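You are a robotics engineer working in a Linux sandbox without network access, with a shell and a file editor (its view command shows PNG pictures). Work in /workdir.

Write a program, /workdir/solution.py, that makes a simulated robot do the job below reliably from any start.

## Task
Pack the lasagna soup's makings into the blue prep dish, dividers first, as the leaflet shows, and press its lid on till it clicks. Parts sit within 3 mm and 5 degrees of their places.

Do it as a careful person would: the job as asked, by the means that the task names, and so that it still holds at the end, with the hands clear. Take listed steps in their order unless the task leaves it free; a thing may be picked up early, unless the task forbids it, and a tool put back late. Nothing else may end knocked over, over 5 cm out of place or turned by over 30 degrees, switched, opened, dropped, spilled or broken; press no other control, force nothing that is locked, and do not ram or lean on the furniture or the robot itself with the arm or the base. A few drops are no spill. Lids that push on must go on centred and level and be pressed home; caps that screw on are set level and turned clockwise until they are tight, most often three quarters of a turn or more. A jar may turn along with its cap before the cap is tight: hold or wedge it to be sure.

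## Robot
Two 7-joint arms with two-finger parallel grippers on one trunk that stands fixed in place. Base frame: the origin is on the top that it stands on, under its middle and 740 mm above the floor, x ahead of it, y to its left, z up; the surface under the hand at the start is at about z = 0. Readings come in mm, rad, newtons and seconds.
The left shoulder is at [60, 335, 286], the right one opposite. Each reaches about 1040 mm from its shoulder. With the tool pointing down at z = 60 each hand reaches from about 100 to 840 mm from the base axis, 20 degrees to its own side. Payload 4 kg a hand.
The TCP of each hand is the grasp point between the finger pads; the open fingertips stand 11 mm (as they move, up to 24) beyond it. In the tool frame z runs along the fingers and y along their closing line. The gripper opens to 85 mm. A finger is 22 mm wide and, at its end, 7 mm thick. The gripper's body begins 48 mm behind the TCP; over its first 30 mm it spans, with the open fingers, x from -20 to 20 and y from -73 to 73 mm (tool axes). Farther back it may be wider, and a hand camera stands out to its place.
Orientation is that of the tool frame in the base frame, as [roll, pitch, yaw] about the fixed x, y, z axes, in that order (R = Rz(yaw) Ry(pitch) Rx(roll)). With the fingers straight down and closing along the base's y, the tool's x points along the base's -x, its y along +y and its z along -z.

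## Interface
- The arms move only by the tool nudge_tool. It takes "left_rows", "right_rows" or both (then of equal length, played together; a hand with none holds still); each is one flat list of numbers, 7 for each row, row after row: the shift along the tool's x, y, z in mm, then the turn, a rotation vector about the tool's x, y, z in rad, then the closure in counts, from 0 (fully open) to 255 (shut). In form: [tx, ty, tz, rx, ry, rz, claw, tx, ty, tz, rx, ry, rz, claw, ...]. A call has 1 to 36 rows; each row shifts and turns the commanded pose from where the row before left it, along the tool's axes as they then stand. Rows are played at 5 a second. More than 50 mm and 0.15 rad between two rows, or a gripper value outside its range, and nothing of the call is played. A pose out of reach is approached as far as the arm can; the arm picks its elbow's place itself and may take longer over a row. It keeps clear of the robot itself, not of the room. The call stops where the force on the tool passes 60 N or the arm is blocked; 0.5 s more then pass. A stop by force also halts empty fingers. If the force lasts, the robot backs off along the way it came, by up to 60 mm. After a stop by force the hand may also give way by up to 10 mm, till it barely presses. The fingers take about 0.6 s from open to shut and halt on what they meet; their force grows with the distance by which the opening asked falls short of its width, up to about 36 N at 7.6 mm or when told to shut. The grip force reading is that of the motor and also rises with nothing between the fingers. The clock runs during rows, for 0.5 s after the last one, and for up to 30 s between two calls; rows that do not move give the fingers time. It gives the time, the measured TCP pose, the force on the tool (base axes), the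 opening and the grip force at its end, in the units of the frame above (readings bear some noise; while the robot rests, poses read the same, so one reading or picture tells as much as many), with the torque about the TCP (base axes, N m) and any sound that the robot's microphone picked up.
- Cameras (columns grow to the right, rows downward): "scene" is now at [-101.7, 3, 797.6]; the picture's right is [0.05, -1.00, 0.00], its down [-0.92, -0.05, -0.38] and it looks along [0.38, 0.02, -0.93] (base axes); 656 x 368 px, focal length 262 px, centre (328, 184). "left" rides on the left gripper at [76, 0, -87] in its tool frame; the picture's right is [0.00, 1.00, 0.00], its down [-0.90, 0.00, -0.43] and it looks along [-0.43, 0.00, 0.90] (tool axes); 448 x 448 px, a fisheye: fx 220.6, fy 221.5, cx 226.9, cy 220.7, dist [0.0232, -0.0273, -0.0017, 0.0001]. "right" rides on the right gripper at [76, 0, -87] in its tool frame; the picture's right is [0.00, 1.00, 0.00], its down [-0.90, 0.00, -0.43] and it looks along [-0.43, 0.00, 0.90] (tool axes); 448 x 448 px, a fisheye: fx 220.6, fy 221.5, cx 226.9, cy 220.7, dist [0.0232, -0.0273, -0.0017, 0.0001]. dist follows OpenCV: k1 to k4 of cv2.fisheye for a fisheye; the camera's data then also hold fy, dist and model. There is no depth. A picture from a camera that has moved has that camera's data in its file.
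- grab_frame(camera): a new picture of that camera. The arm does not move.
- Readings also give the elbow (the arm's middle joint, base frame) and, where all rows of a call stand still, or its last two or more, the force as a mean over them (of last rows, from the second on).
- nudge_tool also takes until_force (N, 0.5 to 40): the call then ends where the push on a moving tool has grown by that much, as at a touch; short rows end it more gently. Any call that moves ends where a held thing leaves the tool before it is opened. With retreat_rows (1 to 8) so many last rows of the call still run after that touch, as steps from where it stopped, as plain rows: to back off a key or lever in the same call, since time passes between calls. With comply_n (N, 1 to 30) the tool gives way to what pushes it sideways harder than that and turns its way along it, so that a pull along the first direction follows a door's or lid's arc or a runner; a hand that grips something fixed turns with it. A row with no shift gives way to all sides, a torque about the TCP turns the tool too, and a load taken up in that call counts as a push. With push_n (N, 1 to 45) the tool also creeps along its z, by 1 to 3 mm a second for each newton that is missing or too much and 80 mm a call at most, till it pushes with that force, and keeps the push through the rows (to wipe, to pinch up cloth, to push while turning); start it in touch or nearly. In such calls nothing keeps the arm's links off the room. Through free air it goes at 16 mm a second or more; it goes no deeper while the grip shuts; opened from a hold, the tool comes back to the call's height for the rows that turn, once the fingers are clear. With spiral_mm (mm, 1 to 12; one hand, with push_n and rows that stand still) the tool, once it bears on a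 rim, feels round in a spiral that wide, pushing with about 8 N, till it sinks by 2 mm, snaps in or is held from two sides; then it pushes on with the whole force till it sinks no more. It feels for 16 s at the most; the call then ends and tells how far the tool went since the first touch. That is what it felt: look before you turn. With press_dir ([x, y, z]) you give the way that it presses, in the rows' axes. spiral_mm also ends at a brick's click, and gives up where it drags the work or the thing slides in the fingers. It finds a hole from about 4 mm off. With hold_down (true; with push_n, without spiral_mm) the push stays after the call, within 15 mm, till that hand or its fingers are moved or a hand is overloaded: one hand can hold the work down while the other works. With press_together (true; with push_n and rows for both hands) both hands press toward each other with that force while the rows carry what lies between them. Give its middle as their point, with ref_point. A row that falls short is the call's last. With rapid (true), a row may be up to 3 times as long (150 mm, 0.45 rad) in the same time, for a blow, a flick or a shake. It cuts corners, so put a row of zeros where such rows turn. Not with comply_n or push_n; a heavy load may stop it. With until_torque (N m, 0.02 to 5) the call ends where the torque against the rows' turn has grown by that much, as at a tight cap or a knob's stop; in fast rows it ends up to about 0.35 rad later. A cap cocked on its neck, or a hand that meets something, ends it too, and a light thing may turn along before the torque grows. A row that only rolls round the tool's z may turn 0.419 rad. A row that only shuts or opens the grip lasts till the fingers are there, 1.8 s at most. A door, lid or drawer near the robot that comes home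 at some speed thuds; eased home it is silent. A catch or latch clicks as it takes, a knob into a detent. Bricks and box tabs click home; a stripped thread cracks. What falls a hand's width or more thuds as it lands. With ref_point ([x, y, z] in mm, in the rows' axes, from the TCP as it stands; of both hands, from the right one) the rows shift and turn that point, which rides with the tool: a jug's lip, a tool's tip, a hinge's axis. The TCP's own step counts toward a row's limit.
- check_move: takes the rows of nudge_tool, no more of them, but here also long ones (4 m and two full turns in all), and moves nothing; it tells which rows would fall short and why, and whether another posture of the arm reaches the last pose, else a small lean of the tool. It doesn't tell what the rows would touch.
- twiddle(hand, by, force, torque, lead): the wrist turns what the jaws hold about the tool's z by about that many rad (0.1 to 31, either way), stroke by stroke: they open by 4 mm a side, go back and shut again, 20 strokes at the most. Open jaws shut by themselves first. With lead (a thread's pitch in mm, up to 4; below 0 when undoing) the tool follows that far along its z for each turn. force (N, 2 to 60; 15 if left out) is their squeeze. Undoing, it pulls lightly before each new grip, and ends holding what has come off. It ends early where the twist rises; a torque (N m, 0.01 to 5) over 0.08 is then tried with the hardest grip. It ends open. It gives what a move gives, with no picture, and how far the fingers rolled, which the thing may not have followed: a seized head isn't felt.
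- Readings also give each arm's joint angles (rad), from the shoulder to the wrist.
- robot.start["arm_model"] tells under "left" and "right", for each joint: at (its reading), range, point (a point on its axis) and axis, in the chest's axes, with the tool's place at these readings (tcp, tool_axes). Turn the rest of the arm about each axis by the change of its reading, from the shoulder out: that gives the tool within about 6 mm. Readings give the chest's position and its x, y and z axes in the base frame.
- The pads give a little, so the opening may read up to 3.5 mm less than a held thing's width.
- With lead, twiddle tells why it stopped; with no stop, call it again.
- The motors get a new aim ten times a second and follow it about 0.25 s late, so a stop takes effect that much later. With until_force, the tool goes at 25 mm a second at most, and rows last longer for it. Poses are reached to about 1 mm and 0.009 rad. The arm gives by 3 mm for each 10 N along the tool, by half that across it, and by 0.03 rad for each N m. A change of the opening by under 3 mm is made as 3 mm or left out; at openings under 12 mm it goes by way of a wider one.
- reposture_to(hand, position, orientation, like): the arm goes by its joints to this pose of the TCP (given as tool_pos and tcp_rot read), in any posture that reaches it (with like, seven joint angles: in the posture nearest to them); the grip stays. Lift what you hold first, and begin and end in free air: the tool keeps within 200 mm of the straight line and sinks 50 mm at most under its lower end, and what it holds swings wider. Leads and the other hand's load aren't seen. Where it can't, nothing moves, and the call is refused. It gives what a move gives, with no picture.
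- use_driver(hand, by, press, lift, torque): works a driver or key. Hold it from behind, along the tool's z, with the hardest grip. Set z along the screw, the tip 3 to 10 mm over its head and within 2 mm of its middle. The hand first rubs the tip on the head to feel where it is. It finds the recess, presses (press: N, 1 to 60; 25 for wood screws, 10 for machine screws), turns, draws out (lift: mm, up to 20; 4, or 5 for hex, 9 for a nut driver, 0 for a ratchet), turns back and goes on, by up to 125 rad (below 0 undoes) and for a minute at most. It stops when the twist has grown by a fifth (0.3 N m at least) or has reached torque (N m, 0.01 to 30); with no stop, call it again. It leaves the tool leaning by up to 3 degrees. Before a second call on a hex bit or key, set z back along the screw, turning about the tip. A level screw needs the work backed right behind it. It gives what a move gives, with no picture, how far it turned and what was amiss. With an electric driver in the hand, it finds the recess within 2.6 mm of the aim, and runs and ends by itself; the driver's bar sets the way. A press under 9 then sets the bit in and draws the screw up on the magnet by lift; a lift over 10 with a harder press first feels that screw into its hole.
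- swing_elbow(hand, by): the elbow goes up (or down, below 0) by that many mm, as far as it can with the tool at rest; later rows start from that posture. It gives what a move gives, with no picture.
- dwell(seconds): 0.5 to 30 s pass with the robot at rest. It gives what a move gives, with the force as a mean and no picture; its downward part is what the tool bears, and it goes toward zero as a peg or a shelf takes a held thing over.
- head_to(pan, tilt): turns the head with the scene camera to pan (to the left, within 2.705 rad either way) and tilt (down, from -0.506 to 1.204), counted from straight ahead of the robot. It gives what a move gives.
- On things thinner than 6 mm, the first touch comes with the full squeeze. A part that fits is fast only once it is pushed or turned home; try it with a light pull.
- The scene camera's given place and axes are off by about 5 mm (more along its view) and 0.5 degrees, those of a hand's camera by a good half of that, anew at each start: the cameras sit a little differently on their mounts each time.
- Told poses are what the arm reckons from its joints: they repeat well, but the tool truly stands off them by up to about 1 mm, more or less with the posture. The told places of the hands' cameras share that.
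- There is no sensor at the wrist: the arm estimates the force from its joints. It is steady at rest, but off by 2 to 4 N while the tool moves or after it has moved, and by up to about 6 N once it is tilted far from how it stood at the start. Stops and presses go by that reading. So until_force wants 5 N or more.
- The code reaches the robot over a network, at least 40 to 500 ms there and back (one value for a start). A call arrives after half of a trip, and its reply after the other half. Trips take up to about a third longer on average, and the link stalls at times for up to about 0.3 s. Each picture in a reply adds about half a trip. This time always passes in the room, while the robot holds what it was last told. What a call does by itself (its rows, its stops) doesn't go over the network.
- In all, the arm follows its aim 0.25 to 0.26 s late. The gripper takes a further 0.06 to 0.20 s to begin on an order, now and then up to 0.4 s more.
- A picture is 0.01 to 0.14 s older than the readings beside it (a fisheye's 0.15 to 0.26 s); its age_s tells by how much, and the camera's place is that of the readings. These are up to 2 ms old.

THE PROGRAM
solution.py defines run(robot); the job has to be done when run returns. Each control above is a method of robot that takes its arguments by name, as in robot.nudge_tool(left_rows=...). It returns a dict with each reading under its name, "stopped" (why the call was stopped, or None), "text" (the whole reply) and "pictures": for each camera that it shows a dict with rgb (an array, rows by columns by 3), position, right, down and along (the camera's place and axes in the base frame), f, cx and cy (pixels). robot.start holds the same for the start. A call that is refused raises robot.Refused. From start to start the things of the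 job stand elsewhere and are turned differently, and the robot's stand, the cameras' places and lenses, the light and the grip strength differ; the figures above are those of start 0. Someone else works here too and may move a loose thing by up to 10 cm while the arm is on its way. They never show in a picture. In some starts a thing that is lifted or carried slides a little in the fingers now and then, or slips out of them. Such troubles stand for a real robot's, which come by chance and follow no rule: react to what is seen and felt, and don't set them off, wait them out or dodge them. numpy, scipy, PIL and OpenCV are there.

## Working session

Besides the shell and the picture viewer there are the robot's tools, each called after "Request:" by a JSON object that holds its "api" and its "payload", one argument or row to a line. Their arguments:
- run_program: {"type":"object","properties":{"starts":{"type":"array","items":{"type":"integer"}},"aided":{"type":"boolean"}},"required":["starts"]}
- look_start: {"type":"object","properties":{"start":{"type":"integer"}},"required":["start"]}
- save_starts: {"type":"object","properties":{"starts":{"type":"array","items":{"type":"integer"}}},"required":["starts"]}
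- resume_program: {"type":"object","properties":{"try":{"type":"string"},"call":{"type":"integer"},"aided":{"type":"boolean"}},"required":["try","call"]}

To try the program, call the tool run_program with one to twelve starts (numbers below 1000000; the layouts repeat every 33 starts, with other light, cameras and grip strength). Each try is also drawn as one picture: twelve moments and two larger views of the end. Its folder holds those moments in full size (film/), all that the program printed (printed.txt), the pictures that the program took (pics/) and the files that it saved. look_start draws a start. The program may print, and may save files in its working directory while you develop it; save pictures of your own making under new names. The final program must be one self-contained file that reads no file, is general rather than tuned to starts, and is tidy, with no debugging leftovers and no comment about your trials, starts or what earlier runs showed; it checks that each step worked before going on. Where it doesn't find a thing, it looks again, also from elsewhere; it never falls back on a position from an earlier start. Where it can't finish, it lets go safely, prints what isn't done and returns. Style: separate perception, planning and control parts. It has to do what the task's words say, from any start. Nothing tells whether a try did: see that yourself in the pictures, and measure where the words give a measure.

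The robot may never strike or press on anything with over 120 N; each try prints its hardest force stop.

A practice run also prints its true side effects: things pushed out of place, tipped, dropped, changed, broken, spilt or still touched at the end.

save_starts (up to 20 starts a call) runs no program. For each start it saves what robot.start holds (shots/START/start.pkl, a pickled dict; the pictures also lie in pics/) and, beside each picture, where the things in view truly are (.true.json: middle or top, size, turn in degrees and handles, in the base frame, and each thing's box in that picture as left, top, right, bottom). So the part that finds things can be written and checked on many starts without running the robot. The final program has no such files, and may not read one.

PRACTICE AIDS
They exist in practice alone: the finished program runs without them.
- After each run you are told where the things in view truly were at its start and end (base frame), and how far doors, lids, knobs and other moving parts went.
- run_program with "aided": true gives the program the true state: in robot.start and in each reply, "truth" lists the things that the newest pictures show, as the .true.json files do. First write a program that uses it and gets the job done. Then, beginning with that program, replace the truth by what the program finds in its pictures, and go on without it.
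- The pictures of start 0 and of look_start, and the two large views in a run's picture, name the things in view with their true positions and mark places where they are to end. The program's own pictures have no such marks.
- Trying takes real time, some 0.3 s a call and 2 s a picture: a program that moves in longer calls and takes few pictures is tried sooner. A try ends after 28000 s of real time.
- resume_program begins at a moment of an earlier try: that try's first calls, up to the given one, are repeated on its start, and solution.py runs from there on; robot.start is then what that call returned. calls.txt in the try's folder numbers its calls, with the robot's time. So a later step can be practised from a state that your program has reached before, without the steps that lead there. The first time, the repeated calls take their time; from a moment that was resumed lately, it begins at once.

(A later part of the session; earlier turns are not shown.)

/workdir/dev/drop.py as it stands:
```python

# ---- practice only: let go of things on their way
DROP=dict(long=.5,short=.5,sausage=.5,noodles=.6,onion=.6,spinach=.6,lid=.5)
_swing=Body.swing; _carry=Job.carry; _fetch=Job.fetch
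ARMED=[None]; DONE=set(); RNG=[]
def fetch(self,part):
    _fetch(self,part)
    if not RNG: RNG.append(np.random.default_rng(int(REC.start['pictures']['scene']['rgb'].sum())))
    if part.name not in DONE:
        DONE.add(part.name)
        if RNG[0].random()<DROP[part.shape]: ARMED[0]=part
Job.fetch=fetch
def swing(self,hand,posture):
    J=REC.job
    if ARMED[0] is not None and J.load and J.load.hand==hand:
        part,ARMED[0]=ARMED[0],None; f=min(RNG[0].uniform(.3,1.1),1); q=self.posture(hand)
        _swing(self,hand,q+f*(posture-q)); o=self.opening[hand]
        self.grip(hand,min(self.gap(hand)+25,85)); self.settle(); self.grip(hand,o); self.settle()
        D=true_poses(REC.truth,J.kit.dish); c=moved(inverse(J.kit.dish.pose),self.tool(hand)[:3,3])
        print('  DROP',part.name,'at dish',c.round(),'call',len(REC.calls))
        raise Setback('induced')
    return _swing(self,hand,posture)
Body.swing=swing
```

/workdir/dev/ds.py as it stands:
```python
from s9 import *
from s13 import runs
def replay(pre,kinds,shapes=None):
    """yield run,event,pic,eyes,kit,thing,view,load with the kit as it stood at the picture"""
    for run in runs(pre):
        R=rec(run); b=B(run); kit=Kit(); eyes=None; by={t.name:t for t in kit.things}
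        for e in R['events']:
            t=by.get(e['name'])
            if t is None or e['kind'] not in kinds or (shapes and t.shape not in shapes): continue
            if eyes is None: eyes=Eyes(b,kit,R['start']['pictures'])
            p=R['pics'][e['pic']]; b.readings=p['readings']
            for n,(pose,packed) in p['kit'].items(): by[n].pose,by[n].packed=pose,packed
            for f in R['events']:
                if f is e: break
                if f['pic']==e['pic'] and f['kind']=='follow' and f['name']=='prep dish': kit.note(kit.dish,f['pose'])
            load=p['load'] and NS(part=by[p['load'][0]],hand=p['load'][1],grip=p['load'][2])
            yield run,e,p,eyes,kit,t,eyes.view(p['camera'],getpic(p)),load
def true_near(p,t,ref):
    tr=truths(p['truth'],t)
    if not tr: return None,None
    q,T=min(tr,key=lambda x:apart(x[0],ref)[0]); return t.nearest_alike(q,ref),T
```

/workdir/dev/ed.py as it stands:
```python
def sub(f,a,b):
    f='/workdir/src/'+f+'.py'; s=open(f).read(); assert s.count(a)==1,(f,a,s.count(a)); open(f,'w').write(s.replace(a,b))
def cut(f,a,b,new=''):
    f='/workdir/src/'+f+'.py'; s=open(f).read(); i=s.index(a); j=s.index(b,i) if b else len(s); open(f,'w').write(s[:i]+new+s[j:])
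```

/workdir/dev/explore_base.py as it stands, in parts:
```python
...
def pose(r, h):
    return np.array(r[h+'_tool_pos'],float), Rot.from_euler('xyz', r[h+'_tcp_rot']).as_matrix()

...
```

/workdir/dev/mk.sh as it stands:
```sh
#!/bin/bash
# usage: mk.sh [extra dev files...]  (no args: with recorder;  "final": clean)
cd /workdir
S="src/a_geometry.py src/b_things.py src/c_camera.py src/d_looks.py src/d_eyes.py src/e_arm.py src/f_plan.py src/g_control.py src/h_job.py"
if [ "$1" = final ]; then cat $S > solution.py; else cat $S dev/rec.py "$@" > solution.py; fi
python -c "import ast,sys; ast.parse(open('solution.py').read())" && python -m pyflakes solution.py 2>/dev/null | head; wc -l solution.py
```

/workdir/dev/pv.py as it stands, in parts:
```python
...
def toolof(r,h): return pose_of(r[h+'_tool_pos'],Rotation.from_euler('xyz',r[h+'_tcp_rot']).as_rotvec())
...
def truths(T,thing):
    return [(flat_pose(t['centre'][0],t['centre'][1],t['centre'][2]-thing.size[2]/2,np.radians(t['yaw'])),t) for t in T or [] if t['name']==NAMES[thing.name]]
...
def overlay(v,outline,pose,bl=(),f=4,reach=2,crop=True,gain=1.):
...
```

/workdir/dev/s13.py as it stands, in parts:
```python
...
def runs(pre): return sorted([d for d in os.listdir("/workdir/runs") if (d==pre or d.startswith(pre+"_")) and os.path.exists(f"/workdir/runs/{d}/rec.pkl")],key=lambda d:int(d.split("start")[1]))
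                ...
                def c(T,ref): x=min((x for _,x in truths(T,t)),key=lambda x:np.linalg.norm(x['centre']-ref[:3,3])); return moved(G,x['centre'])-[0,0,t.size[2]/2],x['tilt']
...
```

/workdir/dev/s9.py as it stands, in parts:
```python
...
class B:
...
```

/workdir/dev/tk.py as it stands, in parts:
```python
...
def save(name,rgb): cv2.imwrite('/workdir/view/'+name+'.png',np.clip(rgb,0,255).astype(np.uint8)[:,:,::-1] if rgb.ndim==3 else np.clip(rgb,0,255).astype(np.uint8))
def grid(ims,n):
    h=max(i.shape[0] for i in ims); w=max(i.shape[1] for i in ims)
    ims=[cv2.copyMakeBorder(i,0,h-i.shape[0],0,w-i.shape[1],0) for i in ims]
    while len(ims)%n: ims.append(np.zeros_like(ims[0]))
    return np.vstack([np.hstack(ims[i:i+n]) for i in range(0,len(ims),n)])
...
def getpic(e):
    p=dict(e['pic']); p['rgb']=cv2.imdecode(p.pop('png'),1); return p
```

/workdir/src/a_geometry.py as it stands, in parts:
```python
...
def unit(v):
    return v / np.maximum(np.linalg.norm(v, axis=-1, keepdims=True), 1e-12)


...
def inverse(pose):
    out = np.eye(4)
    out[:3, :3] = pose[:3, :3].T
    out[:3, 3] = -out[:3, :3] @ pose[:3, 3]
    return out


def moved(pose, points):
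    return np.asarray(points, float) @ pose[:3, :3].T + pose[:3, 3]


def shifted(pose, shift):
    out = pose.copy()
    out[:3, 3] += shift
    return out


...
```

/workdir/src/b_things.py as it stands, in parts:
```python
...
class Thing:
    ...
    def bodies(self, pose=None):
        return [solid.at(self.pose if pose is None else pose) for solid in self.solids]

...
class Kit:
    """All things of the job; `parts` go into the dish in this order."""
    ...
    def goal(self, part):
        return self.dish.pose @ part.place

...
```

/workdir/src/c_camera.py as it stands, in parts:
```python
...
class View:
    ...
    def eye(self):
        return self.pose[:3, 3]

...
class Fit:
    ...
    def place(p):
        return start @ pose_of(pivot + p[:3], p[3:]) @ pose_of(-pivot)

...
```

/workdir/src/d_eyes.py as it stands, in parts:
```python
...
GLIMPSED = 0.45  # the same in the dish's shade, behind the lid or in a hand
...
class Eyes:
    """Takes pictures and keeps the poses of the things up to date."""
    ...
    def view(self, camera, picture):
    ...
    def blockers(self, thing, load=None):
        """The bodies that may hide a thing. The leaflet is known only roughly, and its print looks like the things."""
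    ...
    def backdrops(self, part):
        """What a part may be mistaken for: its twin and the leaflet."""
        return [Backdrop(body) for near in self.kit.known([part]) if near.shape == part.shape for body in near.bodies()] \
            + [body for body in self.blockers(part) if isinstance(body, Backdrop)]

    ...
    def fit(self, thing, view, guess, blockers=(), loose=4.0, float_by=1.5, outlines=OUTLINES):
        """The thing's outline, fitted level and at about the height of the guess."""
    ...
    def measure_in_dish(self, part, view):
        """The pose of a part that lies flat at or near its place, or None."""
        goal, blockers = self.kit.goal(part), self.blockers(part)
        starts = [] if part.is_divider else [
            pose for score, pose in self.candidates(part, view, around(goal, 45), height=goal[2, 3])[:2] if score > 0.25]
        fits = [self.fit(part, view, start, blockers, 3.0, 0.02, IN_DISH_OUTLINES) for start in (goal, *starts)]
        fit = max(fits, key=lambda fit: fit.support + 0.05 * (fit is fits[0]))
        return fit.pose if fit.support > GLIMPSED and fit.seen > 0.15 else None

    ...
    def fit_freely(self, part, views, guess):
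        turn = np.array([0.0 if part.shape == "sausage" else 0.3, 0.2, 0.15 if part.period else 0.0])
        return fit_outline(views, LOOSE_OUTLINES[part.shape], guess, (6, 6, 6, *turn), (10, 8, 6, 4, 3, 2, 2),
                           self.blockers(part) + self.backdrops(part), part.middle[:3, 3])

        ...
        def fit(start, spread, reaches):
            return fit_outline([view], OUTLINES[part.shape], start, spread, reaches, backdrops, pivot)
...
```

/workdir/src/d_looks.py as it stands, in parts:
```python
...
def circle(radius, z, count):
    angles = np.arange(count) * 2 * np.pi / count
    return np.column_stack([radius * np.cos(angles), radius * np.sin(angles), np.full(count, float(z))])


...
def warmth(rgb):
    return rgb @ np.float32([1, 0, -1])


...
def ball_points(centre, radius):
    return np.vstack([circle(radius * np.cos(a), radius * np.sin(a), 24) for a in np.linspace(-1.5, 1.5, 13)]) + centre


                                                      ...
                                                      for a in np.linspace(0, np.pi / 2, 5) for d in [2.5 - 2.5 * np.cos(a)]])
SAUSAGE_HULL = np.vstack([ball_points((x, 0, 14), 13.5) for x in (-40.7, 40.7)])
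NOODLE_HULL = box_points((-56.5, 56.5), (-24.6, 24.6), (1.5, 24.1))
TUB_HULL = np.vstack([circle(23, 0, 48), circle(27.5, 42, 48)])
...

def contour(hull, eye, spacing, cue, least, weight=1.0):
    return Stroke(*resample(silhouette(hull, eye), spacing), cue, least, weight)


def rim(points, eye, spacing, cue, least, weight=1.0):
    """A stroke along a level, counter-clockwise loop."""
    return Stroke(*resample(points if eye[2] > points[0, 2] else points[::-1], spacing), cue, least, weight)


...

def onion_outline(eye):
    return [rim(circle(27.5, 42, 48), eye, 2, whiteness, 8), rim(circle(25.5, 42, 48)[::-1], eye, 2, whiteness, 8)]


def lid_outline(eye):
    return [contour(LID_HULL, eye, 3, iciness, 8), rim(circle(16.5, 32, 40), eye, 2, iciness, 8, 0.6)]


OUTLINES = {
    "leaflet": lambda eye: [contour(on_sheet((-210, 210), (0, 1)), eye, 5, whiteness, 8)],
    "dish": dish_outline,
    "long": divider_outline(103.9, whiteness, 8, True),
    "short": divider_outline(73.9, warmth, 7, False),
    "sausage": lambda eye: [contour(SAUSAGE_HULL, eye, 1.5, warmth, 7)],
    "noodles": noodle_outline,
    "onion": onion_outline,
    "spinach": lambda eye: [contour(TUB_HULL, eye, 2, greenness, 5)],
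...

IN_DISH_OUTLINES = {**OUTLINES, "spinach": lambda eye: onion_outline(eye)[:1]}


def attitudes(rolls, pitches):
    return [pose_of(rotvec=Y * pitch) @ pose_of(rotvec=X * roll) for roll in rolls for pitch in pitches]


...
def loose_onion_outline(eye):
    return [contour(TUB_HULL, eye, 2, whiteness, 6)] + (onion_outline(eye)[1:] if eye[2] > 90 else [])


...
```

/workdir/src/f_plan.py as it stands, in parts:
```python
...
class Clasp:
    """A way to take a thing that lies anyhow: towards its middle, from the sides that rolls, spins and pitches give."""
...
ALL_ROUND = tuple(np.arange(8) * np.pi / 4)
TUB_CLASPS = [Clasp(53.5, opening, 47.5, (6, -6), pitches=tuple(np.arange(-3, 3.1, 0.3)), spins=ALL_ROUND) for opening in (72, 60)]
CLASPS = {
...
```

Request:
{"api": "run_program", "payload": {
  "starts": [34,35,36,38,39,40],
  "aided": true
}}

```text
start 34: the program ran to its end; ended at 603 s after 383 calls; force stops 0; side effects: none; picture: runs/041_start34/film.png
truly, at the start (base frame, mm): prep dish middle [302.0, -6.0, 29.0], turned 147.0 degrees; long divider middle [220.0, -315.0, 30.0], turned -56.0 degrees; short divider middle [180.0, -342.0, 30.0], turned -56.0 degrees; browned sausage middle [448.0, 303.0, 19.0], turned -105.0 degrees; browned sausage middle [495.0, 287.0, 19.0], turned -110.0 degrees; lasagna noodle bundle middle [194.0, 181.0, 13.0], turned -165.0 degrees; onion tub middle [287.0, 313.0, 21.0], turned -45.0 degrees; spinach tub middle [495.0, 105.0, 21.0], turned 161.0 degrees; dish lid middle [387.0, -335.0, 17.0], turned 90.0 degrees; leaflet middle [680.0, -62.0, 133.0], turned -91.0 degrees; oblong plate middle [472.0, 295.0, 6.0], turned -108.0 degrees; divider holder middle [200.0, -329.0, 10.0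], turned -56.0 degrees
truly, at the end (base frame, mm): prep dish middle [304.0, -7.0, 29.0], turned 147.0 degrees; long divider middle [304.0, -7.0, 30.0], turned 147.0 degrees; short divider middle [279.0, 9.0, 30.0], turned -123.0 degrees; browned sausage middle [325.0, -46.0, 20.0], turned 147.0 degrees; browned sausage middle [306.0, -74.0, 20.0], turned 147.0 degrees; lasagna noodle bundle middle [356.0, 4.0, 19.0], turned 147.0 degrees; onion tub middle [225.0, -3.0, 27.0], turned -82.0 degrees; spinach tub middle [266.0, 61.0, 27.0], turned 143.0 degrees; dish lid middle [304.0, -7.0, 67.0], turned 147.0 degrees; divider holder middle [207.0, -324.0, 10.0], turned -56.0 degrees; leaflet middle [680.0, -62.0, 133.0], turned -91.0 degrees; oblong plate middle [472.0, 295.0, 6.0], turned -108.0 degrees
  > found long divider at [ 223. -312.   29.] tilt 11 (true [-3. -3.  1.] tilt 0) pic 7
  > rescue long divider at [ 223. -312.   29.] tilt 11 (true [-3. -3.  1.] tilt 0) call 31
  > hand_over 0.0 call 37
short divider: it is not in the fingers
  > found short divider at [ 185. -331.   30.] tilt 0 (true [-1. -2.  0.] tilt 0) pic 17
  DROP first sausage at dish [ -67. -128.  135.] call 126
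first sausage: induced
  > found first sausage at [431.  65.  14.] tilt 0 (true [ 1. -1.  0.] tilt 0) pic 28
  DROP onion tub at dish [ 110. -104.  145.] call 229
onion tub: induced
  > found onion tub at [274. 140.  21.] tilt 0 (true [2. 1. 0.] tilt 0) pic 49
   eyes measure onion tub -> None pic 51
  DROP lid at dish [-89.  37. 135.] call 327
lid: induced
  > found lid at [359. -87.  70.] tilt 5 (true [-1. -1.  0.] tilt 5) in dish [-89.  38.  70.] pic 70
  > rescue lid at [359. -87.  70.] tilt 5 (true [-1. -1.  0.] tilt 5) in dish [-89.  38.  70.] call 342
All is packed and the lid is on.
TRUE long(0.0,0.0,0|0,0) shor(0.2,0.3,0|0,0) saus(-0.2,1.1,0|0,0) saus(-0.9,-0.7,0|0,0) nood(0.4,0.5,0|0,0) onio(-0.9,1.5,0|0,0) spin(1.8,0.5,0|0,0) lid(0.0,0.0,0|0,0)
cpu 52 pics 76

start 35: the program ran to its end; ended at 534 s after 344 calls; force stops 0; side effects: none; picture: runs/041_start35/film.png
truly, at the start (base frame, mm): prep dish middle [332.0, 135.0, 29.0], turned 3.0 degrees; long divider middle [231.0, -149.0, 30.0], turned -80.0 degrees; short divider middle [183.0, -157.0, 30.0], turned -80.0 degrees; browned sausage middle [467.0, 461.0, 19.0], turned -87.0 degrees; browned sausage middle [517.0, 461.0, 19.0], turned -92.0 degrees; lasagna noodle bundle middle [250.0, 445.0, 13.0], turned -48.0 degrees; onion tub middle [362.0, 325.0, 21.0], turned 37.0 degrees; spinach tub middle [480.0, 278.0, 21.0], turned 145.0 degrees; dish lid middle [557.0, -257.0, 17.0], turned -167.0 degrees; divider holder middle [207.0, -153.0, 10.0], turned -80.0 degrees; oblong plate middle [492.0, 461.0, 6.0], turned -90.0 degrees; leaflet middle [671.0, 101.0, 133.0], turned -81.0 degrees
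truly, at the end (base frame, mm): prep dish middle [332.0, 135.0, 29.0], turned 3.0 degrees; long divider middle [332.0, 135.0, 30.0], turned 3.0 degrees; short divider middle [362.0, 136.0, 30.0], turned -87.0 degrees; browned sausage middle [292.0, 187.0, 20.0], turned -177.0 degrees; browned sausage middle [292.0, 155.0, 20.0], turned -178.0 degrees; lasagna noodle bundle middle [297.0, 95.0, 19.0], turned 2.0 degrees; onion tub middle [397.0, 175.0, 27.0], turned 70.0 degrees; spinach tub middle [401.0, 100.0, 27.0], turned 104.0 degrees; dish lid middle [332.0, 135.0, 67.0], turned -178.0 degrees; leaflet middle [671.0, 101.0, 133.0], turned -81.0 degrees; divider holder middle [207.0, -153.0, 10.0], turned -80.0 degrees; oblong plate middle [492.0, 461.0, 6.0], turned -90.0 degrees
   heard thud call 25
  DROP long divider at dish [ -39. -179.  138.] call 28
long divider: induced
  > found long divider at [299. -46.  24.] tilt 0 (true [ 2. -0.  0.] tilt 0) pic 7
  DROP second sausage at dish [128. 140. 137.] call 135
second sausage: induced
  > found second sausage at [434. 299.  14.] tilt 0 (true [ 1. -0.  0.] tilt 36) pic 28
  > rescue second sausage at [434. 299.  14.] tilt 0 (true [ 1. -0.  0.] tilt 36) call 150
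  > drag second sausage by [ 2.9 -0.1] yaw 0 wall -0 call 187
   heard thud call 209
  DROP noodle bundle at dish [-14. -37. 135.] call 212
noodle bundle: induced
  > found noodle bundle at [296.  96.  19.] tilt 0 (true [ 1. -1.  0.] tilt 0) in dish [-36. -37.  19.] pic 41
  DROP onion tub at dish [ 67.  89. 135.] call 246
onion tub: induced
  > found onion tub at [389. 259.  21.] tilt 0 (true [ 4. -0.  0.] tilt 0) pic 48
All is packed and the lid is on.
TRUE long(0.0,0.0,0|0,0) shor(-0.6,-0.0,0|0,0) saus(0.8,0.0,0|0,0) saus(-0.9,0.1,-6|-1,36) nood(1.0,-0.1,0|-1,0) onio(0.3,-1.7,0|0,0) spin(-1.1,0.3,0|0,0) lid(0.0,0.0,0|-1,0)
cpu 39 pics 64

start 36: the program ran to its end; ended at 613 s after 333 calls; force stops 0; side effects: none; picture: runs/041_start36/film.png
truly, at the start (base frame, mm): prep dish middle [398.0, 46.0, 29.0], turned -84.0 degrees; long divider middle [192.0, -186.0, 30.0], turned -120.0 degrees; short divider middle [150.0, -162.0, 30.0], turned -120.0 degrees; browned sausage middle [470.0, 367.0, 19.0], turned -79.0 degrees; browned sausage middle [519.0, 374.0, 19.0], turned -84.0 degrees; lasagna noodle bundle middle [310.0, 255.0, 13.0], turned 180.0 degrees; onion tub middle [168.0, 342.0, 21.0], turned 54.0 degrees; spinach tub middle [246.0, -8.0, 21.0], turned 153.0 degrees; dish lid middle [469.0, -362.0, 17.0], turned -172.0 degrees; leaflet middle [673.0, 30.0, 133.0], turned -82.0 degrees; oblong plate middle [495.0, 370.0, 6.0], turned -82.0 degrees; divider holder middle [171.0, -174.0, 10.0], turned -120.0 degrees
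truly, at the end (base frame, mm): prep dish middle [399.0, 47.0, 29.0], turned -84.0 degrees; long divider middle [399.0, 47.0, 30.0], turned -84.0 degrees; short divider middle [403.0, 17.0, 30.0], turned -174.0 degrees; browned sausage middle [449.0, 90.0, 20.0], turned -84.0 degrees; browned sausage middle [416.0, 86.0, 20.0], turned -84.0 degrees; lasagna noodle bundle middle [358.0, 80.0, 19.0], turned 96.0 degrees; onion tub middle [444.0, -15.0, 27.0], turned 19.0 degrees; spinach tub middle [371.0, -25.0, 27.0], turned 155.0 degrees; dish lid middle [399.0, 47.0, 67.0], turned -84.0 degrees; leaflet middle [673.0, 30.0, 133.0], turned -82.0 degrees; divider holder middle [171.0, -174.0, 10.0], turned -120.0 degrees; oblong plate middle [495.0, 370.0, 6.0], turned -82.0 degrees
  DROP first sausage at dish [-194.  108.  135.] call 79
first sausage: induced
  > found first sausage at [482. 248.  20.] tilt 11 (true [2. 2. 0.] tilt 10) pic 17
  > rescue first sausage at [482. 248.  20.] tilt 11 (true [2. 2. 0.] tilt 10) call 94
   heard thud call 116
first sausage: the left arm was stopped on its way
  > found first sausage at [ 435. -138.   14.] tilt 0 (true [2. 1. 0.] tilt 180) pic 23
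   heard thud call 216
  DROP onion tub at dish [-235.  -73.  140.] call 219
onion tub: induced
  > found onion tub at [255. 252.  21.] tilt 0 (true [ 2. -1.  0.] tilt 0) pic 44
  DROP spinach tub at dish [ 67. -42. 135.] call 274
spinach tub: induced
  > found spinach tub at [365. -24.  27.] tilt 0 (true [0. 1. 0.] tilt 0) in dish [ 68. -41.  27.] pic 55
  > drag spinach tub by [-2.2 -3.2] yaw 45 wall 0 call 292
All is packed and the lid is on.
TRUE long(-0.0,0.0,0|0,0) shor(0.8,-0.3,0|0,0) saus(0.5,0.2,0|0,180) saus(1.0,-1.0,0|0,0) nood(0.9,0.7,0|0,0) onio(-1.3,-1.0,0|0,0) spin(2.3,1.4,0|0,0) lid(-0.0,0.0,0|0,0)
cpu 37 pics 63

start 38: the program ran to its end; ended at 562 s after 349 calls; force stops 0; side effects: none; picture: runs/041_start38/film.png
truly, at the start (base frame, mm): prep dish middle [408.0, -68.0, 29.0], turned -76.0 degrees; long divider middle [176.0, -206.0, 30.0], turned -77.0 degrees; short divider middle [129.0, -217.0, 30.0], turned -77.0 degrees; browned sausage middle [466.0, 272.0, 19.0], turned -83.0 degrees; browned sausage middle [515.0, 275.0, 19.0], turned -88.0 degrees; lasagna noodle bundle middle [227.0, 308.0, 13.0], turned -138.0 degrees; onion tub middle [232.0, -16.0, 21.0], turned 80.0 degrees; spinach tub middle [105.0, 141.0, 21.0], turned 56.0 degrees; dish lid middle [382.0, -376.0, 17.0], turned 115.0 degrees; leaflet middle [679.0, -98.0, 133.0], turned -80.0 degrees; oblong plate middle [490.0, 273.0, 6.0], turned -86.0 degrees; divider holder middle [153.0, -212.0, 10.0], turned -77.0 degrees
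truly, at the end (base frame, mm): prep dish middle [407.0, -68.0, 29.0], turned -76.0 degrees; long divider middle [408.0, -67.0, 30.0], turned -76.0 degrees; short divider middle [414.0, -97.0, 30.0], turned 14.0 degrees; browned sausage middle [419.0, -25.0, 20.0], turned -76.0 degrees; browned sausage middle [451.0, -18.0, 20.0], turned -77.0 degrees; lasagna noodle bundle middle [362.0, -40.0, 19.0], turned 104.0 degrees; onion tub middle [460.0, -125.0, 27.0], turned -11.0 degrees; spinach tub middle [386.0, -142.0, 27.0], turned 55.0 degrees; dish lid middle [407.0, -68.0, 67.0], turned 103.0 degrees; leaflet middle [679.0, -98.0, 133.0], turned -80.0 degrees; divider holder middle [153.0, -212.0, 10.0], turned -77.0 degrees; oblong plate middle [490.0, 273.0, 6.0], turned -86.0 degrees
  DROP long divider at dish [ -0.  -0. 134.] call 24
long divider: induced
  > found long divider at [408. -67.  30.] tilt 0 (true [-0.  0.  0.] tilt 0) in dish [-1.  0. 30.] pic 7
  DROP short divider at dish [ 29. -42. 135.] call 58
short divider: induced
  > found short divider at [415. -97.  60.] tilt 15 (true [-1. -0.  2.] tilt 16) in dish [30. -1. 60.] pic 14
  > rescue short divider at [415. -97.  60.] tilt 15 (true [-1. -0.  2.] tilt 16) in dish [30. -1. 60.] call 73
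  > hand_over 0.3 call 79
  DROP first sausage at dish [-163.  138.  135.] call 111
first sausage: induced
  > found first sausage at [505. 121.  14.] tilt 0 (true [-0. -1.  0.] tilt 0) pic 23
   heard thud call 187
  DROP noodle bundle at dish [-304.  -32.  139.] call 190
noodle bundle: induced
  > found noodle bundle at [306. 221.  13.] tilt 0 (true [0. 0. 0.] tilt 0) pic 39
  DROP lid at dish [ 27.   2. 135.] call 293
lid: induced
  > found lid at [417. -94.  73.] tilt 4 (true [-0. -0.  1.] tilt 4) in dish [28.  4. 73.] pic 61
  > rescue lid at [417. -94.  73.] tilt 4 (true [-0. -0.  1.] tilt 4) in dish [28.  4. 73.] call 308
All is packed and the lid is on.
TRUE long(-0.7,1.2,0|0,0) shor(-0.2,0.2,0|0,1) saus(0.1,0.8,0|-1,0) saus(-0.8,0.0,0|0,0) nood(-0.1,1.1,0|0,0) onio(0.3,-0.2,0|0,0) spin(-1.1,0.7,0|0,0) lid(0.0,0.0,0|-1,0)
cpu 50 pics 67

start 39: the program ran to its end; ended at 843 s after 527 calls; force stops 0; side effects: none; picture: runs/041_start39/film.png
truly, at the start (base frame, mm): prep dish middle [405.0, 32.0, 29.0], turned 103.0 degrees; long divider middle [228.0, -247.0, 30.0], turned -120.0 degrees; short divider middle [187.0, -223.0, 30.0], turned -120.0 degrees; browned sausage middle [514.0, 395.0, 19.0], turned -110.0 degrees; browned sausage middle [560.0, 375.0, 19.0], turned -115.0 degrees; lasagna noodle bundle middle [342.0, 293.0, 13.0], turned 49.0 degrees; onion tub middle [518.0, 209.0, 21.0], turned -107.0 degrees; spinach tub middle [233.0, 65.0, 21.0], turned -143.0 degrees; dish lid middle [428.0, -380.0, 17.0], turned 77.0 degrees; leaflet middle [673.0, 47.0, 133.0], turned -88.0 degrees; oblong plate middle [537.0, 385.0, 6.0], turned -113.0 degrees; divider holder middle [207.0, -235.0, 10.0], turned -120.0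 degrees
truly, at the end (base frame, mm): prep dish middle [405.0, 33.0, 29.0], turned 103.0 degrees; long divider middle [405.0, 33.0, 30.0], turned 103.0 degrees; short divider middle [398.0, 62.0, 30.0], turned -167.0 degrees; browned sausage middle [393.0, -10.0, 20.0], turned -76.0 degrees; browned sausage middle [360.0, -17.0, 20.0], turned 103.0 degrees; lasagna noodle bundle middle [452.0, 4.0, 19.0], turned -75.0 degrees; onion tub middle [351.0, 91.0, 31.0], turned -80.0 degrees; spinach tub middle [233.0, 65.0, 21.0], turned -143.0 degrees; dish lid middle [428.0, -380.0, 17.0], turned 77.0 degrees; leaflet middle [673.0, 47.0, 133.0], turned -88.0 degrees; oblong plate middle [537.0, 385.0, 6.0], turned -113.0 degrees; divider holder middle [207.0, -235.0, 10.0], turned -120.0 degrees
n tub at [354.  91.  31.] tilt 82 (true [-1.  1.  0.] tilt 83) in dish [70. 36. 31.] pic 79
  > rescue onion tub at [354.  91.  31.] tilt 82 (true [-1.  1.  0.] tilt 83) in dish [70. 36. 31.] call 391
  > drag onion tub by [ 0. -3.] yaw -90 wall 0 call 391
onion tub: there was no room for the fingers
  > found onion tub at [353.  91.  31.] tilt 85 (true [-1. -0.  0.] tilt 83) in dish [69. 36. 31.] pic 83
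  > rescue onion tub at [353.  91.  31.] tilt 85 (true [-1. -0.  0.] tilt 83) in dish [69. 36. 31.] call 412
  > drag onion tub by [-0. -3.] yaw -89 wall 0 call 412
onion tub: there was no room for the fingers
  > found onion tub at [353.  91.  31.] tilt 85 (true [-2. -0.  0.] tilt 83) in dish [69. 37. 31.] pic 87
  > rescue onion tub at [353.  91.  31.] tilt 85 (true [-2. -0.  0.] tilt 83) in dish [69. 37. 31.] call 433
  > drag onion tub by [0. 0.] yaw -89 wall 0 call 433
onion tub: there was no room for the fingers
  > found onion tub at [352.  91.  31.] tilt 84 (true [-1.  0. -0.] tilt 83) in dish [70. 38. 31.] pic 91
  > rescue onion tub at [352.  91.  31.] tilt 84 (true [-1.  0. -0.] tilt 83) in dish [70. 38. 31.] call 454
  > drag onion tub by [-0. -0.] yaw -89 wall 0 call 454
onion tub: there was no room for the fingers
  > found onion tub at [352.  91.  31.] tilt 85 (true [-1.  0.  0.] tilt 83) in dish [69. 37. 31.] pic 95
  > rescue onion tub at [352.  91.  31.] tilt 85 (true [-1.  0.  0.] tilt 83) in dish [69. 37. 31.] call 475
  > drag onion tub by [-0.  0.] yaw -89 wall 0 call 475
onion tub: there was no room for the fingers
  > found onion tub at [352.  91.  31.] tilt 85 (true [-1. -0.  0.] tilt 83) in dish [69. 37. 31.] pic 99
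  > rescue onion tub at [352.  91.  31.] tilt 85 (true [-1. -0.  0.] tilt 83) in dish [69. 37. 31.] call 496
  > drag onion tub by [-0. -0.] yaw -89 wall 0 call 496
onion tub: there was no room for the fingers
  > found onion tub at [352.  91.  31.] tilt 85 (true [-1. -0. -0.] tilt 83) in dish [69. 38. 31.] pic 103
  > rescue onion tub at [352.  91.  31.] tilt 85 (true [-1. -0. -0.] tilt 83) in dish [69. 38. 31.] call 517
  > drag onion tub by [-0.  0.] yaw -89 wall 0 call 517
onion tub: there was no room for the fingers
Not finished: too many setbacks with the onion tub. Not in place: onion tub, spinach tub, lid.
TRUE long(0.0,0.0,0|0,0) shor(0.3,0.2,0|0,0) saus(-0.6,1.1,-4|0,108) saus(-1.2,-0.6,-6|1,144) nood(-0.8,-1.3,0|2,0) onio(-0.6,1.6,-15|0,83) spin(141.6,139.0,-6|0,0) lid(-407.6,70.5,-50|-26,0)
cpu 77 pics 104

start 40: the program ran to its end; ended at 541 s after 356 calls; force stops 0; side effects: none; picture: runs/041_start40/film.png
truly, at the start (base frame, mm): prep dish middle [372.0, -66.0, 29.0], turned -75.0 degrees; long divider middle [294.0, -331.0, 30.0], turned -101.0 degrees; short divider middle [247.0, -322.0, 30.0], turned -101.0 degrees; browned sausage middle [339.0, 208.0, 19.0], turned -74.0 degrees; browned sausage middle [388.0, 219.0, 19.0], turned -79.0 degrees; lasagna noodle bundle middle [164.0, -57.0, 13.0], turned 103.0 degrees; onion tub middle [137.0, 141.0, 21.0], turned 94.0 degrees; spinach tub middle [189.0, 60.0, 21.0], turned 23.0 degrees; dish lid middle [485.0, -435.0, 17.0], turned 18.0 degrees; leaflet middle [703.0, -23.0, 133.0], turned -90.0 degrees; divider holder middle [270.0, -326.0, 10.0], turned -101.0 degrees; oblong plate middle [363.0, 213.0, 6.0], turned -77.0 degrees
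truly, at the end (base frame, mm): prep dish middle [373.0, -68.0, 29.0], turned -75.0 degrees; long divider middle [373.0, -68.0, 30.0], turned -75.0 degrees; short divider middle [381.0, -98.0, 30.0], turned -165.0 degrees; browned sausage middle [384.0, -26.0, 20.0], turned -75.0 degrees; browned sausage middle [415.0, -17.0, 20.0], turned -76.0 degrees; lasagna noodle bundle middle [326.0, -41.0, 19.0], turned 106.0 degrees; onion tub middle [427.0, -124.0, 27.0], turned 61.0 degrees; spinach tub middle [353.0, -144.0, 27.0], turned 23.0 degrees; dish lid middle [373.0, -68.0, 67.0], turned 105.0 degrees; divider holder middle [270.0, -326.0, 10.0], turned -101.0 degrees; oblong plate middle [363.0, 213.0, 6.0], turned -77.0 degrees; leaflet middle [703.0, -23.0, 133.0], turned -90.0 degrees
  DROP first sausage at dish [-81.  78. 137.] call 76
first sausage: induced
  > found first sausage at [425.  33.  71.] tilt 0 (true [-1.  0.  1.] tilt 0) in dish [-86.  76.  71.] pic 17
  > rescue first sausage at [425.  33.  71.] tilt 0 (true [-1.  0.  1.] tilt 0) in dish [-86.  76.  71.] call 91
   heard thud call 161
  DROP noodle bundle at dish [ -51. -154.  135.] call 164
noodle bundle: induced
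  > found noodle bundle at [212. -60.  14.] tilt 10 (true [-1.  1. -1.] tilt 0) pic 33
  > rescue noodle bundle at [212. -60.  14.] tilt 10 (true [-1.  1. -1.] tilt 0) call 179
  DROP onion tub at dish [-84.  -6. 135.] call 232
onion tub: induced
  > found onion tub at [312. -18.  57.] tilt 84 (true [-0. -1. -0.] tilt 84) in dish [-63. -46.  57.] pic 44
  > rescue onion tub at [312. -18.  57.] tilt 84 (true [-0. -1. -0.] tilt 84) in dish [-63. -46.  57.] call 247
  > found onion tub at [ 257. -175.   21.] tilt 0 (true [ 0. -1.  0.] tilt 0) pic 48
All is packed and the lid is on.
TRUE long(0.0,0.0,0|0,0) shor(-0.0,-1.0,0|0,0) saus(-0.4,-0.2,0|-1,0) saus(0.3,-0.5,0|0,0) nood(-0.2,-0.4,0|1,0) onio(0.3,-0.2,0|0,0) spin(-0.5,-0.9,0|0,0) lid(0.0,0.0,0|0,0)
cpu 40 pics 64
```

```bash
cd /workdir; python - <<'E'
import sys; sys.path.insert(0,'dev')
from ed import *
sub('f_plan','''TUB_CLASPS = [Clasp(53.5, opening, 47.5, (6, -6), pitches=tuple(np.arange(-3, 3.1, 0.3)), spins=ALL_ROUND) for opening in (72, 60)]''',
'''ANY_PITCH = tuple(np.arange(-3, 3.1, 0.3))
TUB_CLASPS = [Clasp(53.5, opening, 47.5, (6, -6), pitches=ANY_PITCH, spins=ALL_ROUND) for opening in (72, 60)] \\
    + [Clasp(42, opening, 36, (-6, -14), rolls=(np.pi / 2,), pitches=ANY_PITCH) for opening in (58, 49)]''')
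sub('d_eyes','self.blockers(part) + self.backdrops(part),','self.blockers(part) + self.backdrops(part) + holder,')
sub('d_eyes','''        turn = np.array([0.0 if part.shape''','''        holder = self.kit.holder.bodies() if self.kit.holder.pose is not None else []
        turn = np.array([0.0 if part.shape''')
E
cd dev; python loc.py 041 long short | cut -c1-100; cat > meas.py <<'E'
from ds import *
np.set_printoptions(precision=2,suppress=True,linewidth=170)
kit=Kit(); by={t.name:t for t in kit.things}; E={}
for run in [r for pre in sys.argv[1].split(',') for r in runs(pre)]:
    R=rec(run)
    for e in R['events']:
        if e['kind']!='measure_in_dish' or e['result'] is None: continue
        t=by[e['name']]; p=R['pics'][e['pic']]
        fo=[f for f in R['events'] if f['pic']==e['pic'] and f['kind']in('follow','orient') and f['name']=='prep dish']
        if not fo or not truths(p['truth'],kit.dish) or not truths(p['truth'],t): continue
        dish=fo[-1]['pose']; D=truths(p['truth'],kit.dish)[0][0].copy(); D[:3,:3]=dish[:3,:3]
        m=(inverse(dish)@e['result'])[:2,3]; tr=min(((inverse(D)@q)[:2,3] for q,_ in truths(p['truth'],t)),key=lambda x:np.linalg.norm(x-m))
        tool=toolof(p['readings'],p['camera']); eye=moved(inverse(dish),moved(tool,[76,0,-87]))
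        n=sum(1 for f in R['events'] if f['pic']==e['pic'] and f['kind']=='measure_in_dish')
        u=eye[:2]-m; 
        E.setdefault((t.shape,'all' if n>2 else 'own'),[]).append([*(m-tr),(m-tr)@u/np.linalg.norm(u),np.linalg.norm(u)/(eye[2]-25),np.linalg.norm(m-tr),*(tr-t.place[:2,3])])
for k,a in sorted(E.items()): a=np.array(a); print(k,len(a),'bias',a.mean(0)[:4],'sd',a.std(0)[:3],'max',a[:,4].max().round(1),'| true mean',a.mean(0)[5:],'sd',a.std(0)[5:])
E
python meas.py 038,039,040,041
```

```text
041_start34 7 long off spot 5 merit 0.97 err 4.1 tilt 11/0 5s
041_start34 17 short off spot 3 merit 1.00 err 2.7 tilt 5/0 4s
041_start35 7 long off spot 2 merit 0.98 err 1.8 tilt 1/0 5s
041_start38 7 long off spot 1 merit 0.87 err 0.9 tilt 1/0 5s
041_start38 14 short off spot 13 merit 0.92 err 1.8 tilt 15/16 4s
041_start39 12 short off spot 12 merit 0.96 err 0.9 tilt 4/3 4s
('long', 'all') 31 bias [ 0.08 -0.07 -0.04  0.14] sd [0.49 0.55 0.56] max 1.1 | true mean [ 0.02 -0.02] sd [0.42 0.55]
('long', 'own') 23 bias [-0.36  0.03 -0.08  0.37] sd [0.68 0.39 0.76] max 1.5 | true mean [0.19 0.  ] sd [0.67 0.35]
('noodles', 'all') 31 bias [ 0.09 -0.09 -0.08  0.23] sd [0.52 0.64 0.62] max 1.6 | true mean [-0.19 -0.29] sd [0.82 1.16]
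('noodles', 'own') 34 bias [-0.22  0.04  0.4   0.38] sd [0.62 0.49 0.51] max 1.8 | true mean [ 0.27 -0.06] sd [1.55 0.99]
('onion', 'all') 31 bias [-0.22 -0.11  0.25  0.41] sd [0.53 0.63 0.6 ] max 1.7 | true mean [ 0.03 -0.27] sd [0.65 0.74]
('onion', 'own') 19 bias [0.16 0.17 0.52 0.39] sd [0.57 0.74 0.58] max 1.7 | true mean [ 0.04 -0.25] sd [0.72 0.62]
('sausage', 'all') 62 bias [0.61 0.11 0.28 0.26] sd [0.52 0.87 0.76] max 1.9 | true mean [0.08 0.07] sd [0.82 0.64]
('sausage', 'own') 52 bias [0.68 0.31 0.37 0.46] sd [0.51 0.8  0.76] max 2.5 | true mean [ 0.01 -0.06] sd [1.05 0.66]
('short', 'all') 31 bias [-0.17  0.16  0.03  0.2 ] sd [0.48 0.46 0.47] max 1.3 | true mean [ 0.26 -0.14] sd [0.45 0.45]
('short', 'own') 23 bias [-0.29 -0.04  0.26  0.35] sd [0.45 0.66 0.6 ] max 1.7 | true mean [0.16 0.04] sd [0.46 0.66]
('spinach', 'all') 31 bias [-0.34  0.01  0.32  0.38] sd [0.49 0.71 0.4 ] max 1.9 | true mean [-0.26  0.41] sd [0.72 0.72]
('spinach', 'own') 20 bias [ 0.05 -0.48  0.99  0.39] sd [0.7  0.97 0.62] max 2.4 | true mean [-0.35  0.1 ] sd [0.8  1.06]
```

```bash
cd /workdir/dev; cat > m2.py <<'E'
from ds import *
import ds,s9,pv
def dataset(pres,shapes):
    out=[]
    for run in [r for pre in pres.split(',') for r in runs(pre)]:
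        R=rec(run); b=B(run); eyes0=None
        for e in R['events']:
            if e['kind']!='measure_in_dish' or e['result'] is None or 'state' not in e: continue
            kit=Kit(); by={t.name:t for t in kit.things}; t=by[e['name']]
            if t.shape not in shapes: continue
            p=R['pics'][e['pic']]; b.readings=p['readings']
            if not truths(p['truth'],kit.dish) or not truths(p['truth'],t): continue
            if eyes0 is None: eyes0=Eyes(b,kit,R['start']['pictures'])
            for n,(pose,packed,*r) in e['state'].items(): by[n].pose,by[n].packed,by[n].lost=pose,packed,r[0]
            eyes0.kit=kit; v=eyes0.view(p['camera'],getpic(p))
            D=truths(p['truth'],kit.dish)[0][0].copy(); D[:3,:3]=kit.dish.pose[:3,:3]
            m=(inverse(kit.dish.pose)@e['result'])[:2,3]; tr=min(((inverse(D)@q)[:2,3] for q,_ in truths(p['truth'],t)),key=lambda x:np.linalg.norm(x-m))
            out.append((run,e,eyes0,kit,t,v,tr))
    return out
def test(data,outline,label,show=False):
    E=[];ims=[]
    for run,e,eyes,kit,t,v,tr in data:
        eyes.kit=kit; bl=eyes.blockers(t); f=eyes.fit(t,v,kit.goal(t),bl,3.0,0.02,{t.shape:outline})
        m=(inverse(kit.dish.pose)@f.pose)[:2,3]; u=moved(inverse(kit.dish.pose),v.eye)[:2]-m
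        E.append([*(m-tr),(m-tr)@unit(u),f.support])
        if show and np.linalg.norm(m-tr)>show:
            print(run,e['pic'],t.name,(m-tr).round(1),u.round()); im=overlay(v,outline,f.pose,bl,f=5,gain=1.6); s=420/max(im.shape[:2]); ims.append(cv2.resize(im,None,fx=s,fy=s))
    E=np.array(E); print(label,len(E),'bias',E.mean(0),'sd',E.std(0)[:3],'rms %.2f max %.1f'%(np.sqrt((E[:,:2]**2).sum(1).mean()),np.linalg.norm(E[:,:2],axis=1).max()))
    if ims: save('a',grid(ims[:6],3))
E
python - <<'E'
from m2 import *
D=dataset('041',['sausage'])
for half,r in ((54.2,13.5),(54.8,13.5),(53.6,13.5),(54.2,13),(54.2,14),(54.2,14.4)):
    H=np.vstack([ball_points((x,0,14),r) for x in (r-half,half-r)])
    test(D,lambda eye:[contour(H,eye,1.5,warmth,7)],(half,r))
H=SAUSAGE_HULL
test(D,lambda eye:[contour(H,eye,1.5,redness,0.12)],'redness')
test(D,lambda eye:[contour(H,eye,1.5,lambda c:np.log((c[...,0]+6)/(c[...,2]+6)),0.2)],'logrb')
test(D,IN_DISH_OUTLINES['sausage'],'now',1.2)
E
```

```text
(54.2, 13.5) 28 bias [0.85 0.2  0.51 0.87] sd [0.53 1.03 0.92] rms 1.45 max 2.5
(54.8, 13.5) 28 bias [0.81 0.19 0.54 0.85] sd [0.51 1.06 0.91] rms 1.44 max 2.3
(53.6, 13.5) 28 bias [0.68 0.18 0.34 0.86] sd [0.61 1.04 0.88] rms 1.39 max 2.5
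(54.2, 13) 28 bias [0.79 0.29 0.36 0.88] sd [0.54 1.2  1.01] rms 1.56 max 2.7
(54.2, 14) 28 bias [0.9  0.16 0.67 0.78] sd [0.55 0.84 0.76] rms 1.36 max 2.2
(54.2, 14.4) 28 bias [0.9  0.1  0.74 0.73] sd [0.58 0.78 0.69] rms 1.33 max 2.2
redness 28 bias [ 0.07  0.96 -0.7   0.58] sd [1.34 1.59 1.34] rms 2.29 max 3.5
logrb 28 bias [ 0.01  0.47 -0.89  0.66] sd [1.29 1.45 1.15] rms 2.00 max 3.0
041_start34 33 first sausage [ 0.7 -1.5] [85.  0.]
041_start34 64 first sausage [ 0.6 -1.4] [  9. -50.]
041_start34 71 first sausage [ 0.8 -1.5] [  7. -51.]
041_start35 34 second sausage [2.1 0.5] [88. -1.]
041_start35 35 second sausage [1.7 0.8] [ -2. -77.]
041_start35 59 second sausage [1.4 0.9] [ 37. -53.]
041_start36 33 second sausage [0.2 2. ] [88. -1.]
041_start36 58 second sausage [0.4 1.7] [ 37. -50.]
041_start38 33 second sausage [1.  0.7] [-91.   1.]
041_start38 55 first sausage [ 0.4 -1.7] [ 40. -20.]
041_start38 55 second sausage [1.1 0.8] [40. 10.]
041_start38 62 first sausage [ 0.7 -1.2] [ 70. -57.]
041_start38 62 second sausage [1.3 0.7] [ 70. -26.]
041_start39 27 first sausage [1.4 0. ] [89. -1.]
041_start39 38 second sausage [1.2 0.6] [83. -1.]
041_start40 22 first sausage [ 1.1 -1. ] [92. -0.]
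041_start40 27 second sausage [2.  1.4] [90. -1.]
041_start40 59 second sausage [1.  1.4] [36.  9.]
now 28 bias [0.85 0.2  0.51 0.87] sd [0.53 1.03 0.92] rms 1.45 max 2.5
```

View /workdir/view/a.png

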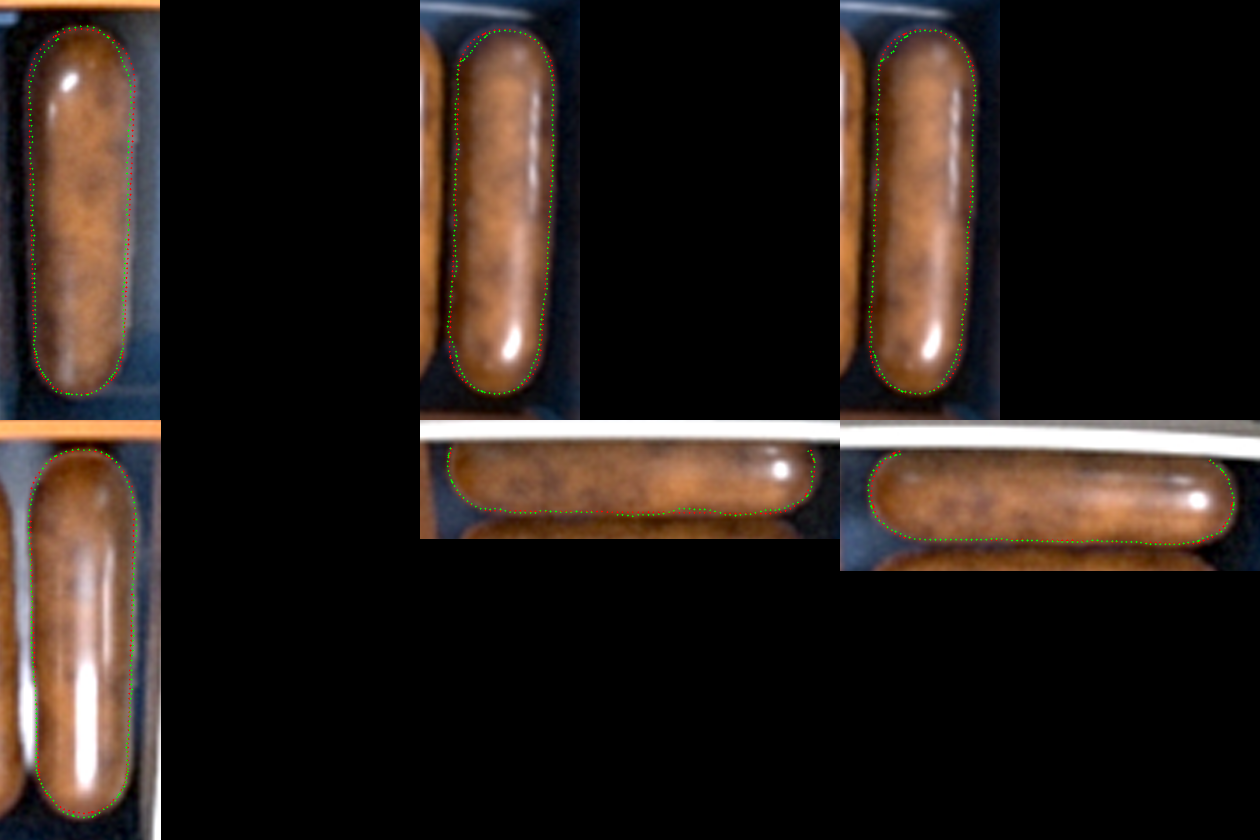

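```bash
cd /workdir/dev; python - <<'E'
from m2 import *
D=dataset('041',['sausage'])
for c,least in ((40,.08),(80,.05),(160,.03)):
  for r in (13.5,14,14.5):
    H=np.vstack([ball_points((x,0,14),r) for x in (r-54.4,54.4-r)])
    test(D,lambda eye:[contour(H,eye,1.5,lambda p:warmth(p)/(p[...,0]+p[...,2]+c),least)],(c,r))
for cap in (15,25):
  for r in (14,14.5):
    H=np.vstack([ball_points((x,0,14),r) for x in (r-54.4,54.4-r)])
    test(D,lambda eye:[contour(H,eye,1.5,lambda p:np.clip(warmth(p),-cap,cap),6)],('cap',cap,r))
D=dataset('041',['spinach'])
test(D,IN_DISH_OUTLINES['spinach'],'now')
for z in (42,41):
  test(D,lambda eye:[rim(circle(27.5,z,48),eye,2,lambda p:p[...,1],8)],('g',z))
  test(D,lambda eye:[rim(circle(27.5,z,48),eye,2,lambda p:p[...,1],8),rim(circle(25.5,z,48)[::-1],eye,2,lambda p:p[...,1],6)],('g2',z))
test(D,OUTLINES['spinach'],'hull')
test(D,onion_outline,'onion')
test(D,lambda eye:[contour(TUB_HULL, eye, 2, lambda p:p[...,1]-p[...,2], 6)],'g-b')
E
```

```text
(40, 13.5) 28 bias [ 0.61  0.35 -0.18  0.74] sd [1.1  1.3  1.16] rms 1.84 max 2.5
(40, 14) 28 bias [ 0.62  0.21 -0.01  0.67] sd [1.11 1.18 1.13] rms 1.75 max 2.6
(40, 14.5) 28 bias [0.65 0.09 0.08 0.63] sd [1.13 1.12 1.06] rms 1.72 max 2.9
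(80, 13.5) 28 bias [0.71 0.31 0.05 0.81] sd [0.88 1.25 1.12] rms 1.71 max 2.3
(80, 14) 28 bias [0.74 0.24 0.21 0.73] sd [0.82 1.18 1.02] rms 1.63 max 2.7
(80, 14.5) 28 bias [0.72 0.19 0.24 0.66] sd [0.85 0.91 0.9 ] rms 1.45 max 2.7
(160, 13.5) 28 bias [0.77 0.29 0.22 0.85] sd [0.63 1.17 1.02] rms 1.57 max 2.3
(160, 14) 28 bias [0.85 0.29 0.39 0.76] sd [0.61 0.96 0.9 ] rms 1.45 max 2.1
(160, 14.5) 28 bias [0.88 0.16 0.52 0.68] sd [0.66 0.81 0.85] rms 1.38 max 2.1
('cap', 15, 14) 28 bias [0.84 0.01 0.39 0.62] sd [0.85 1.23 1.15] rms 1.71 max 2.9
('cap', 15, 14.5) 28 bias [0.88 0.02 0.54 0.62] sd [0.79 1.38 1.13] rms 1.82 max 3.4
('cap', 25, 14) 28 bias [0.91 0.19 0.42 0.76] sd [0.61 1.26 1.05] rms 1.68 max 2.6
('cap', 25, 14.5) 28 bias [1.   0.18 0.65 0.71] sd [0.54 1.12 0.99] rms 1.61 max 3.1
now 13 bias [-0.18 -0.13  0.76  0.98] sd [0.65 1.1  0.55] rms 1.30 max 2.4
('g', 42) 13 bias [-0.23 -0.09  0.8   1.  ] sd [0.67 1.06 0.53] rms 1.28 max 2.4
('g2', 42) 13 bias [-0.11 -0.11  0.65  0.98] sd [0.57 1.08 0.55] rms 1.23 max 2.3
('g', 41) 13 bias [-0.11 -0.14  0.54  0.97] sd [0.57 0.96 0.5 ] rms 1.13 max 2.1
('g2', 41) 13 bias [ 0.07 -0.15  0.31  0.98] sd [0.44 0.98 0.5 ] rms 1.09 max 1.9
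hull 13 bias [ 0.16 -0.34  0.14  0.76] sd [0.41 0.95 0.71] rms 1.10 max 2.3
onion 13 bias [-0.09 -0.12  0.66  0.98] sd [0.58 1.12 0.57] rms 1.27 max 2.3
g-b 13 bias [ 0.15 -0.45  0.06  0.68] sd [0.43 1.01 0.81] rms 1.20 max 2.5
```

```bash
cd /workdir; python - <<'E'
import sys; sys.path.insert(0,'dev')
from ed import *
sub('d_looks','''IN_DISH_OUTLINES = {**OUTLINES, "spinach": lambda eye: onion_outline(eye)[:1]}
''','''IN_DISH_OUTLINES = {
    **OUTLINES,
    "sausage": lambda eye: [replace(contour(sausage_hull(14.2), eye, 1.5, warmth, 7), slack=1.0)],
    "spinach": lambda eye: tub_rim(eye, 41, lambda rgb: rgb[..., 1])}
IN_DISH_BIAS = {"sausage": 0.7}  # how much farther along the dish a shape seems to lie than it does
''')
sub('d_looks','''SAUSAGE_HULL = np.vstack([ball_points((x, 0, 14), 13.5) for x in (-40.7, 40.7)])
''','')
sub('d_looks','''def contour(hull''','''@cache
def sausage_hull(radius):
    return np.vstack([ball_points((way * (54.2 - radius), 0, 14), radius) for way in (-1, 1)])


def contour(hull''')
sub('d_looks','contour(SAUSAGE_HULL,','contour(sausage_hull(13.5),')
cut('d_looks','def onion_outline','def lid_outline','''def tub_rim(eye, height=42, cue=whiteness):
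    return [rim(circle(27.5, height, 48), eye, 2, cue, 8), rim(circle(25.5, height, 48)[::-1], eye, 2, cue, 8)]


''')
sub('d_looks','"onion": onion_outline','"onion": tub_rim')
sub('d_looks','(onion_outline(eye)[1:]','(tub_rim(eye)[1:]')
sub('d_eyes','''        return fit.pose if fit.support > GLIMPSED and fit.seen > 0.15 else None''','''        bias = self.kit.dish.pose[:3, 0] * IN_DISH_BIAS.get(part.shape, 0.0)
        return shifted(fit.pose, -bias) if fit.support > GLIMPSED and fit.seen > 0.15 else None''')
E
sed -i 's/^DROP=.*/DROP=dict(long=.7,short=.7,sausage=.6,noodles=.7,onion=.6,spinach=.6,lid=.6)/; s/uniform(.3,1.1)/uniform(.55,1.03)/' dev/drop.py; dev/mk.sh dev/drop.py
```

```text
2245 solution.py
```

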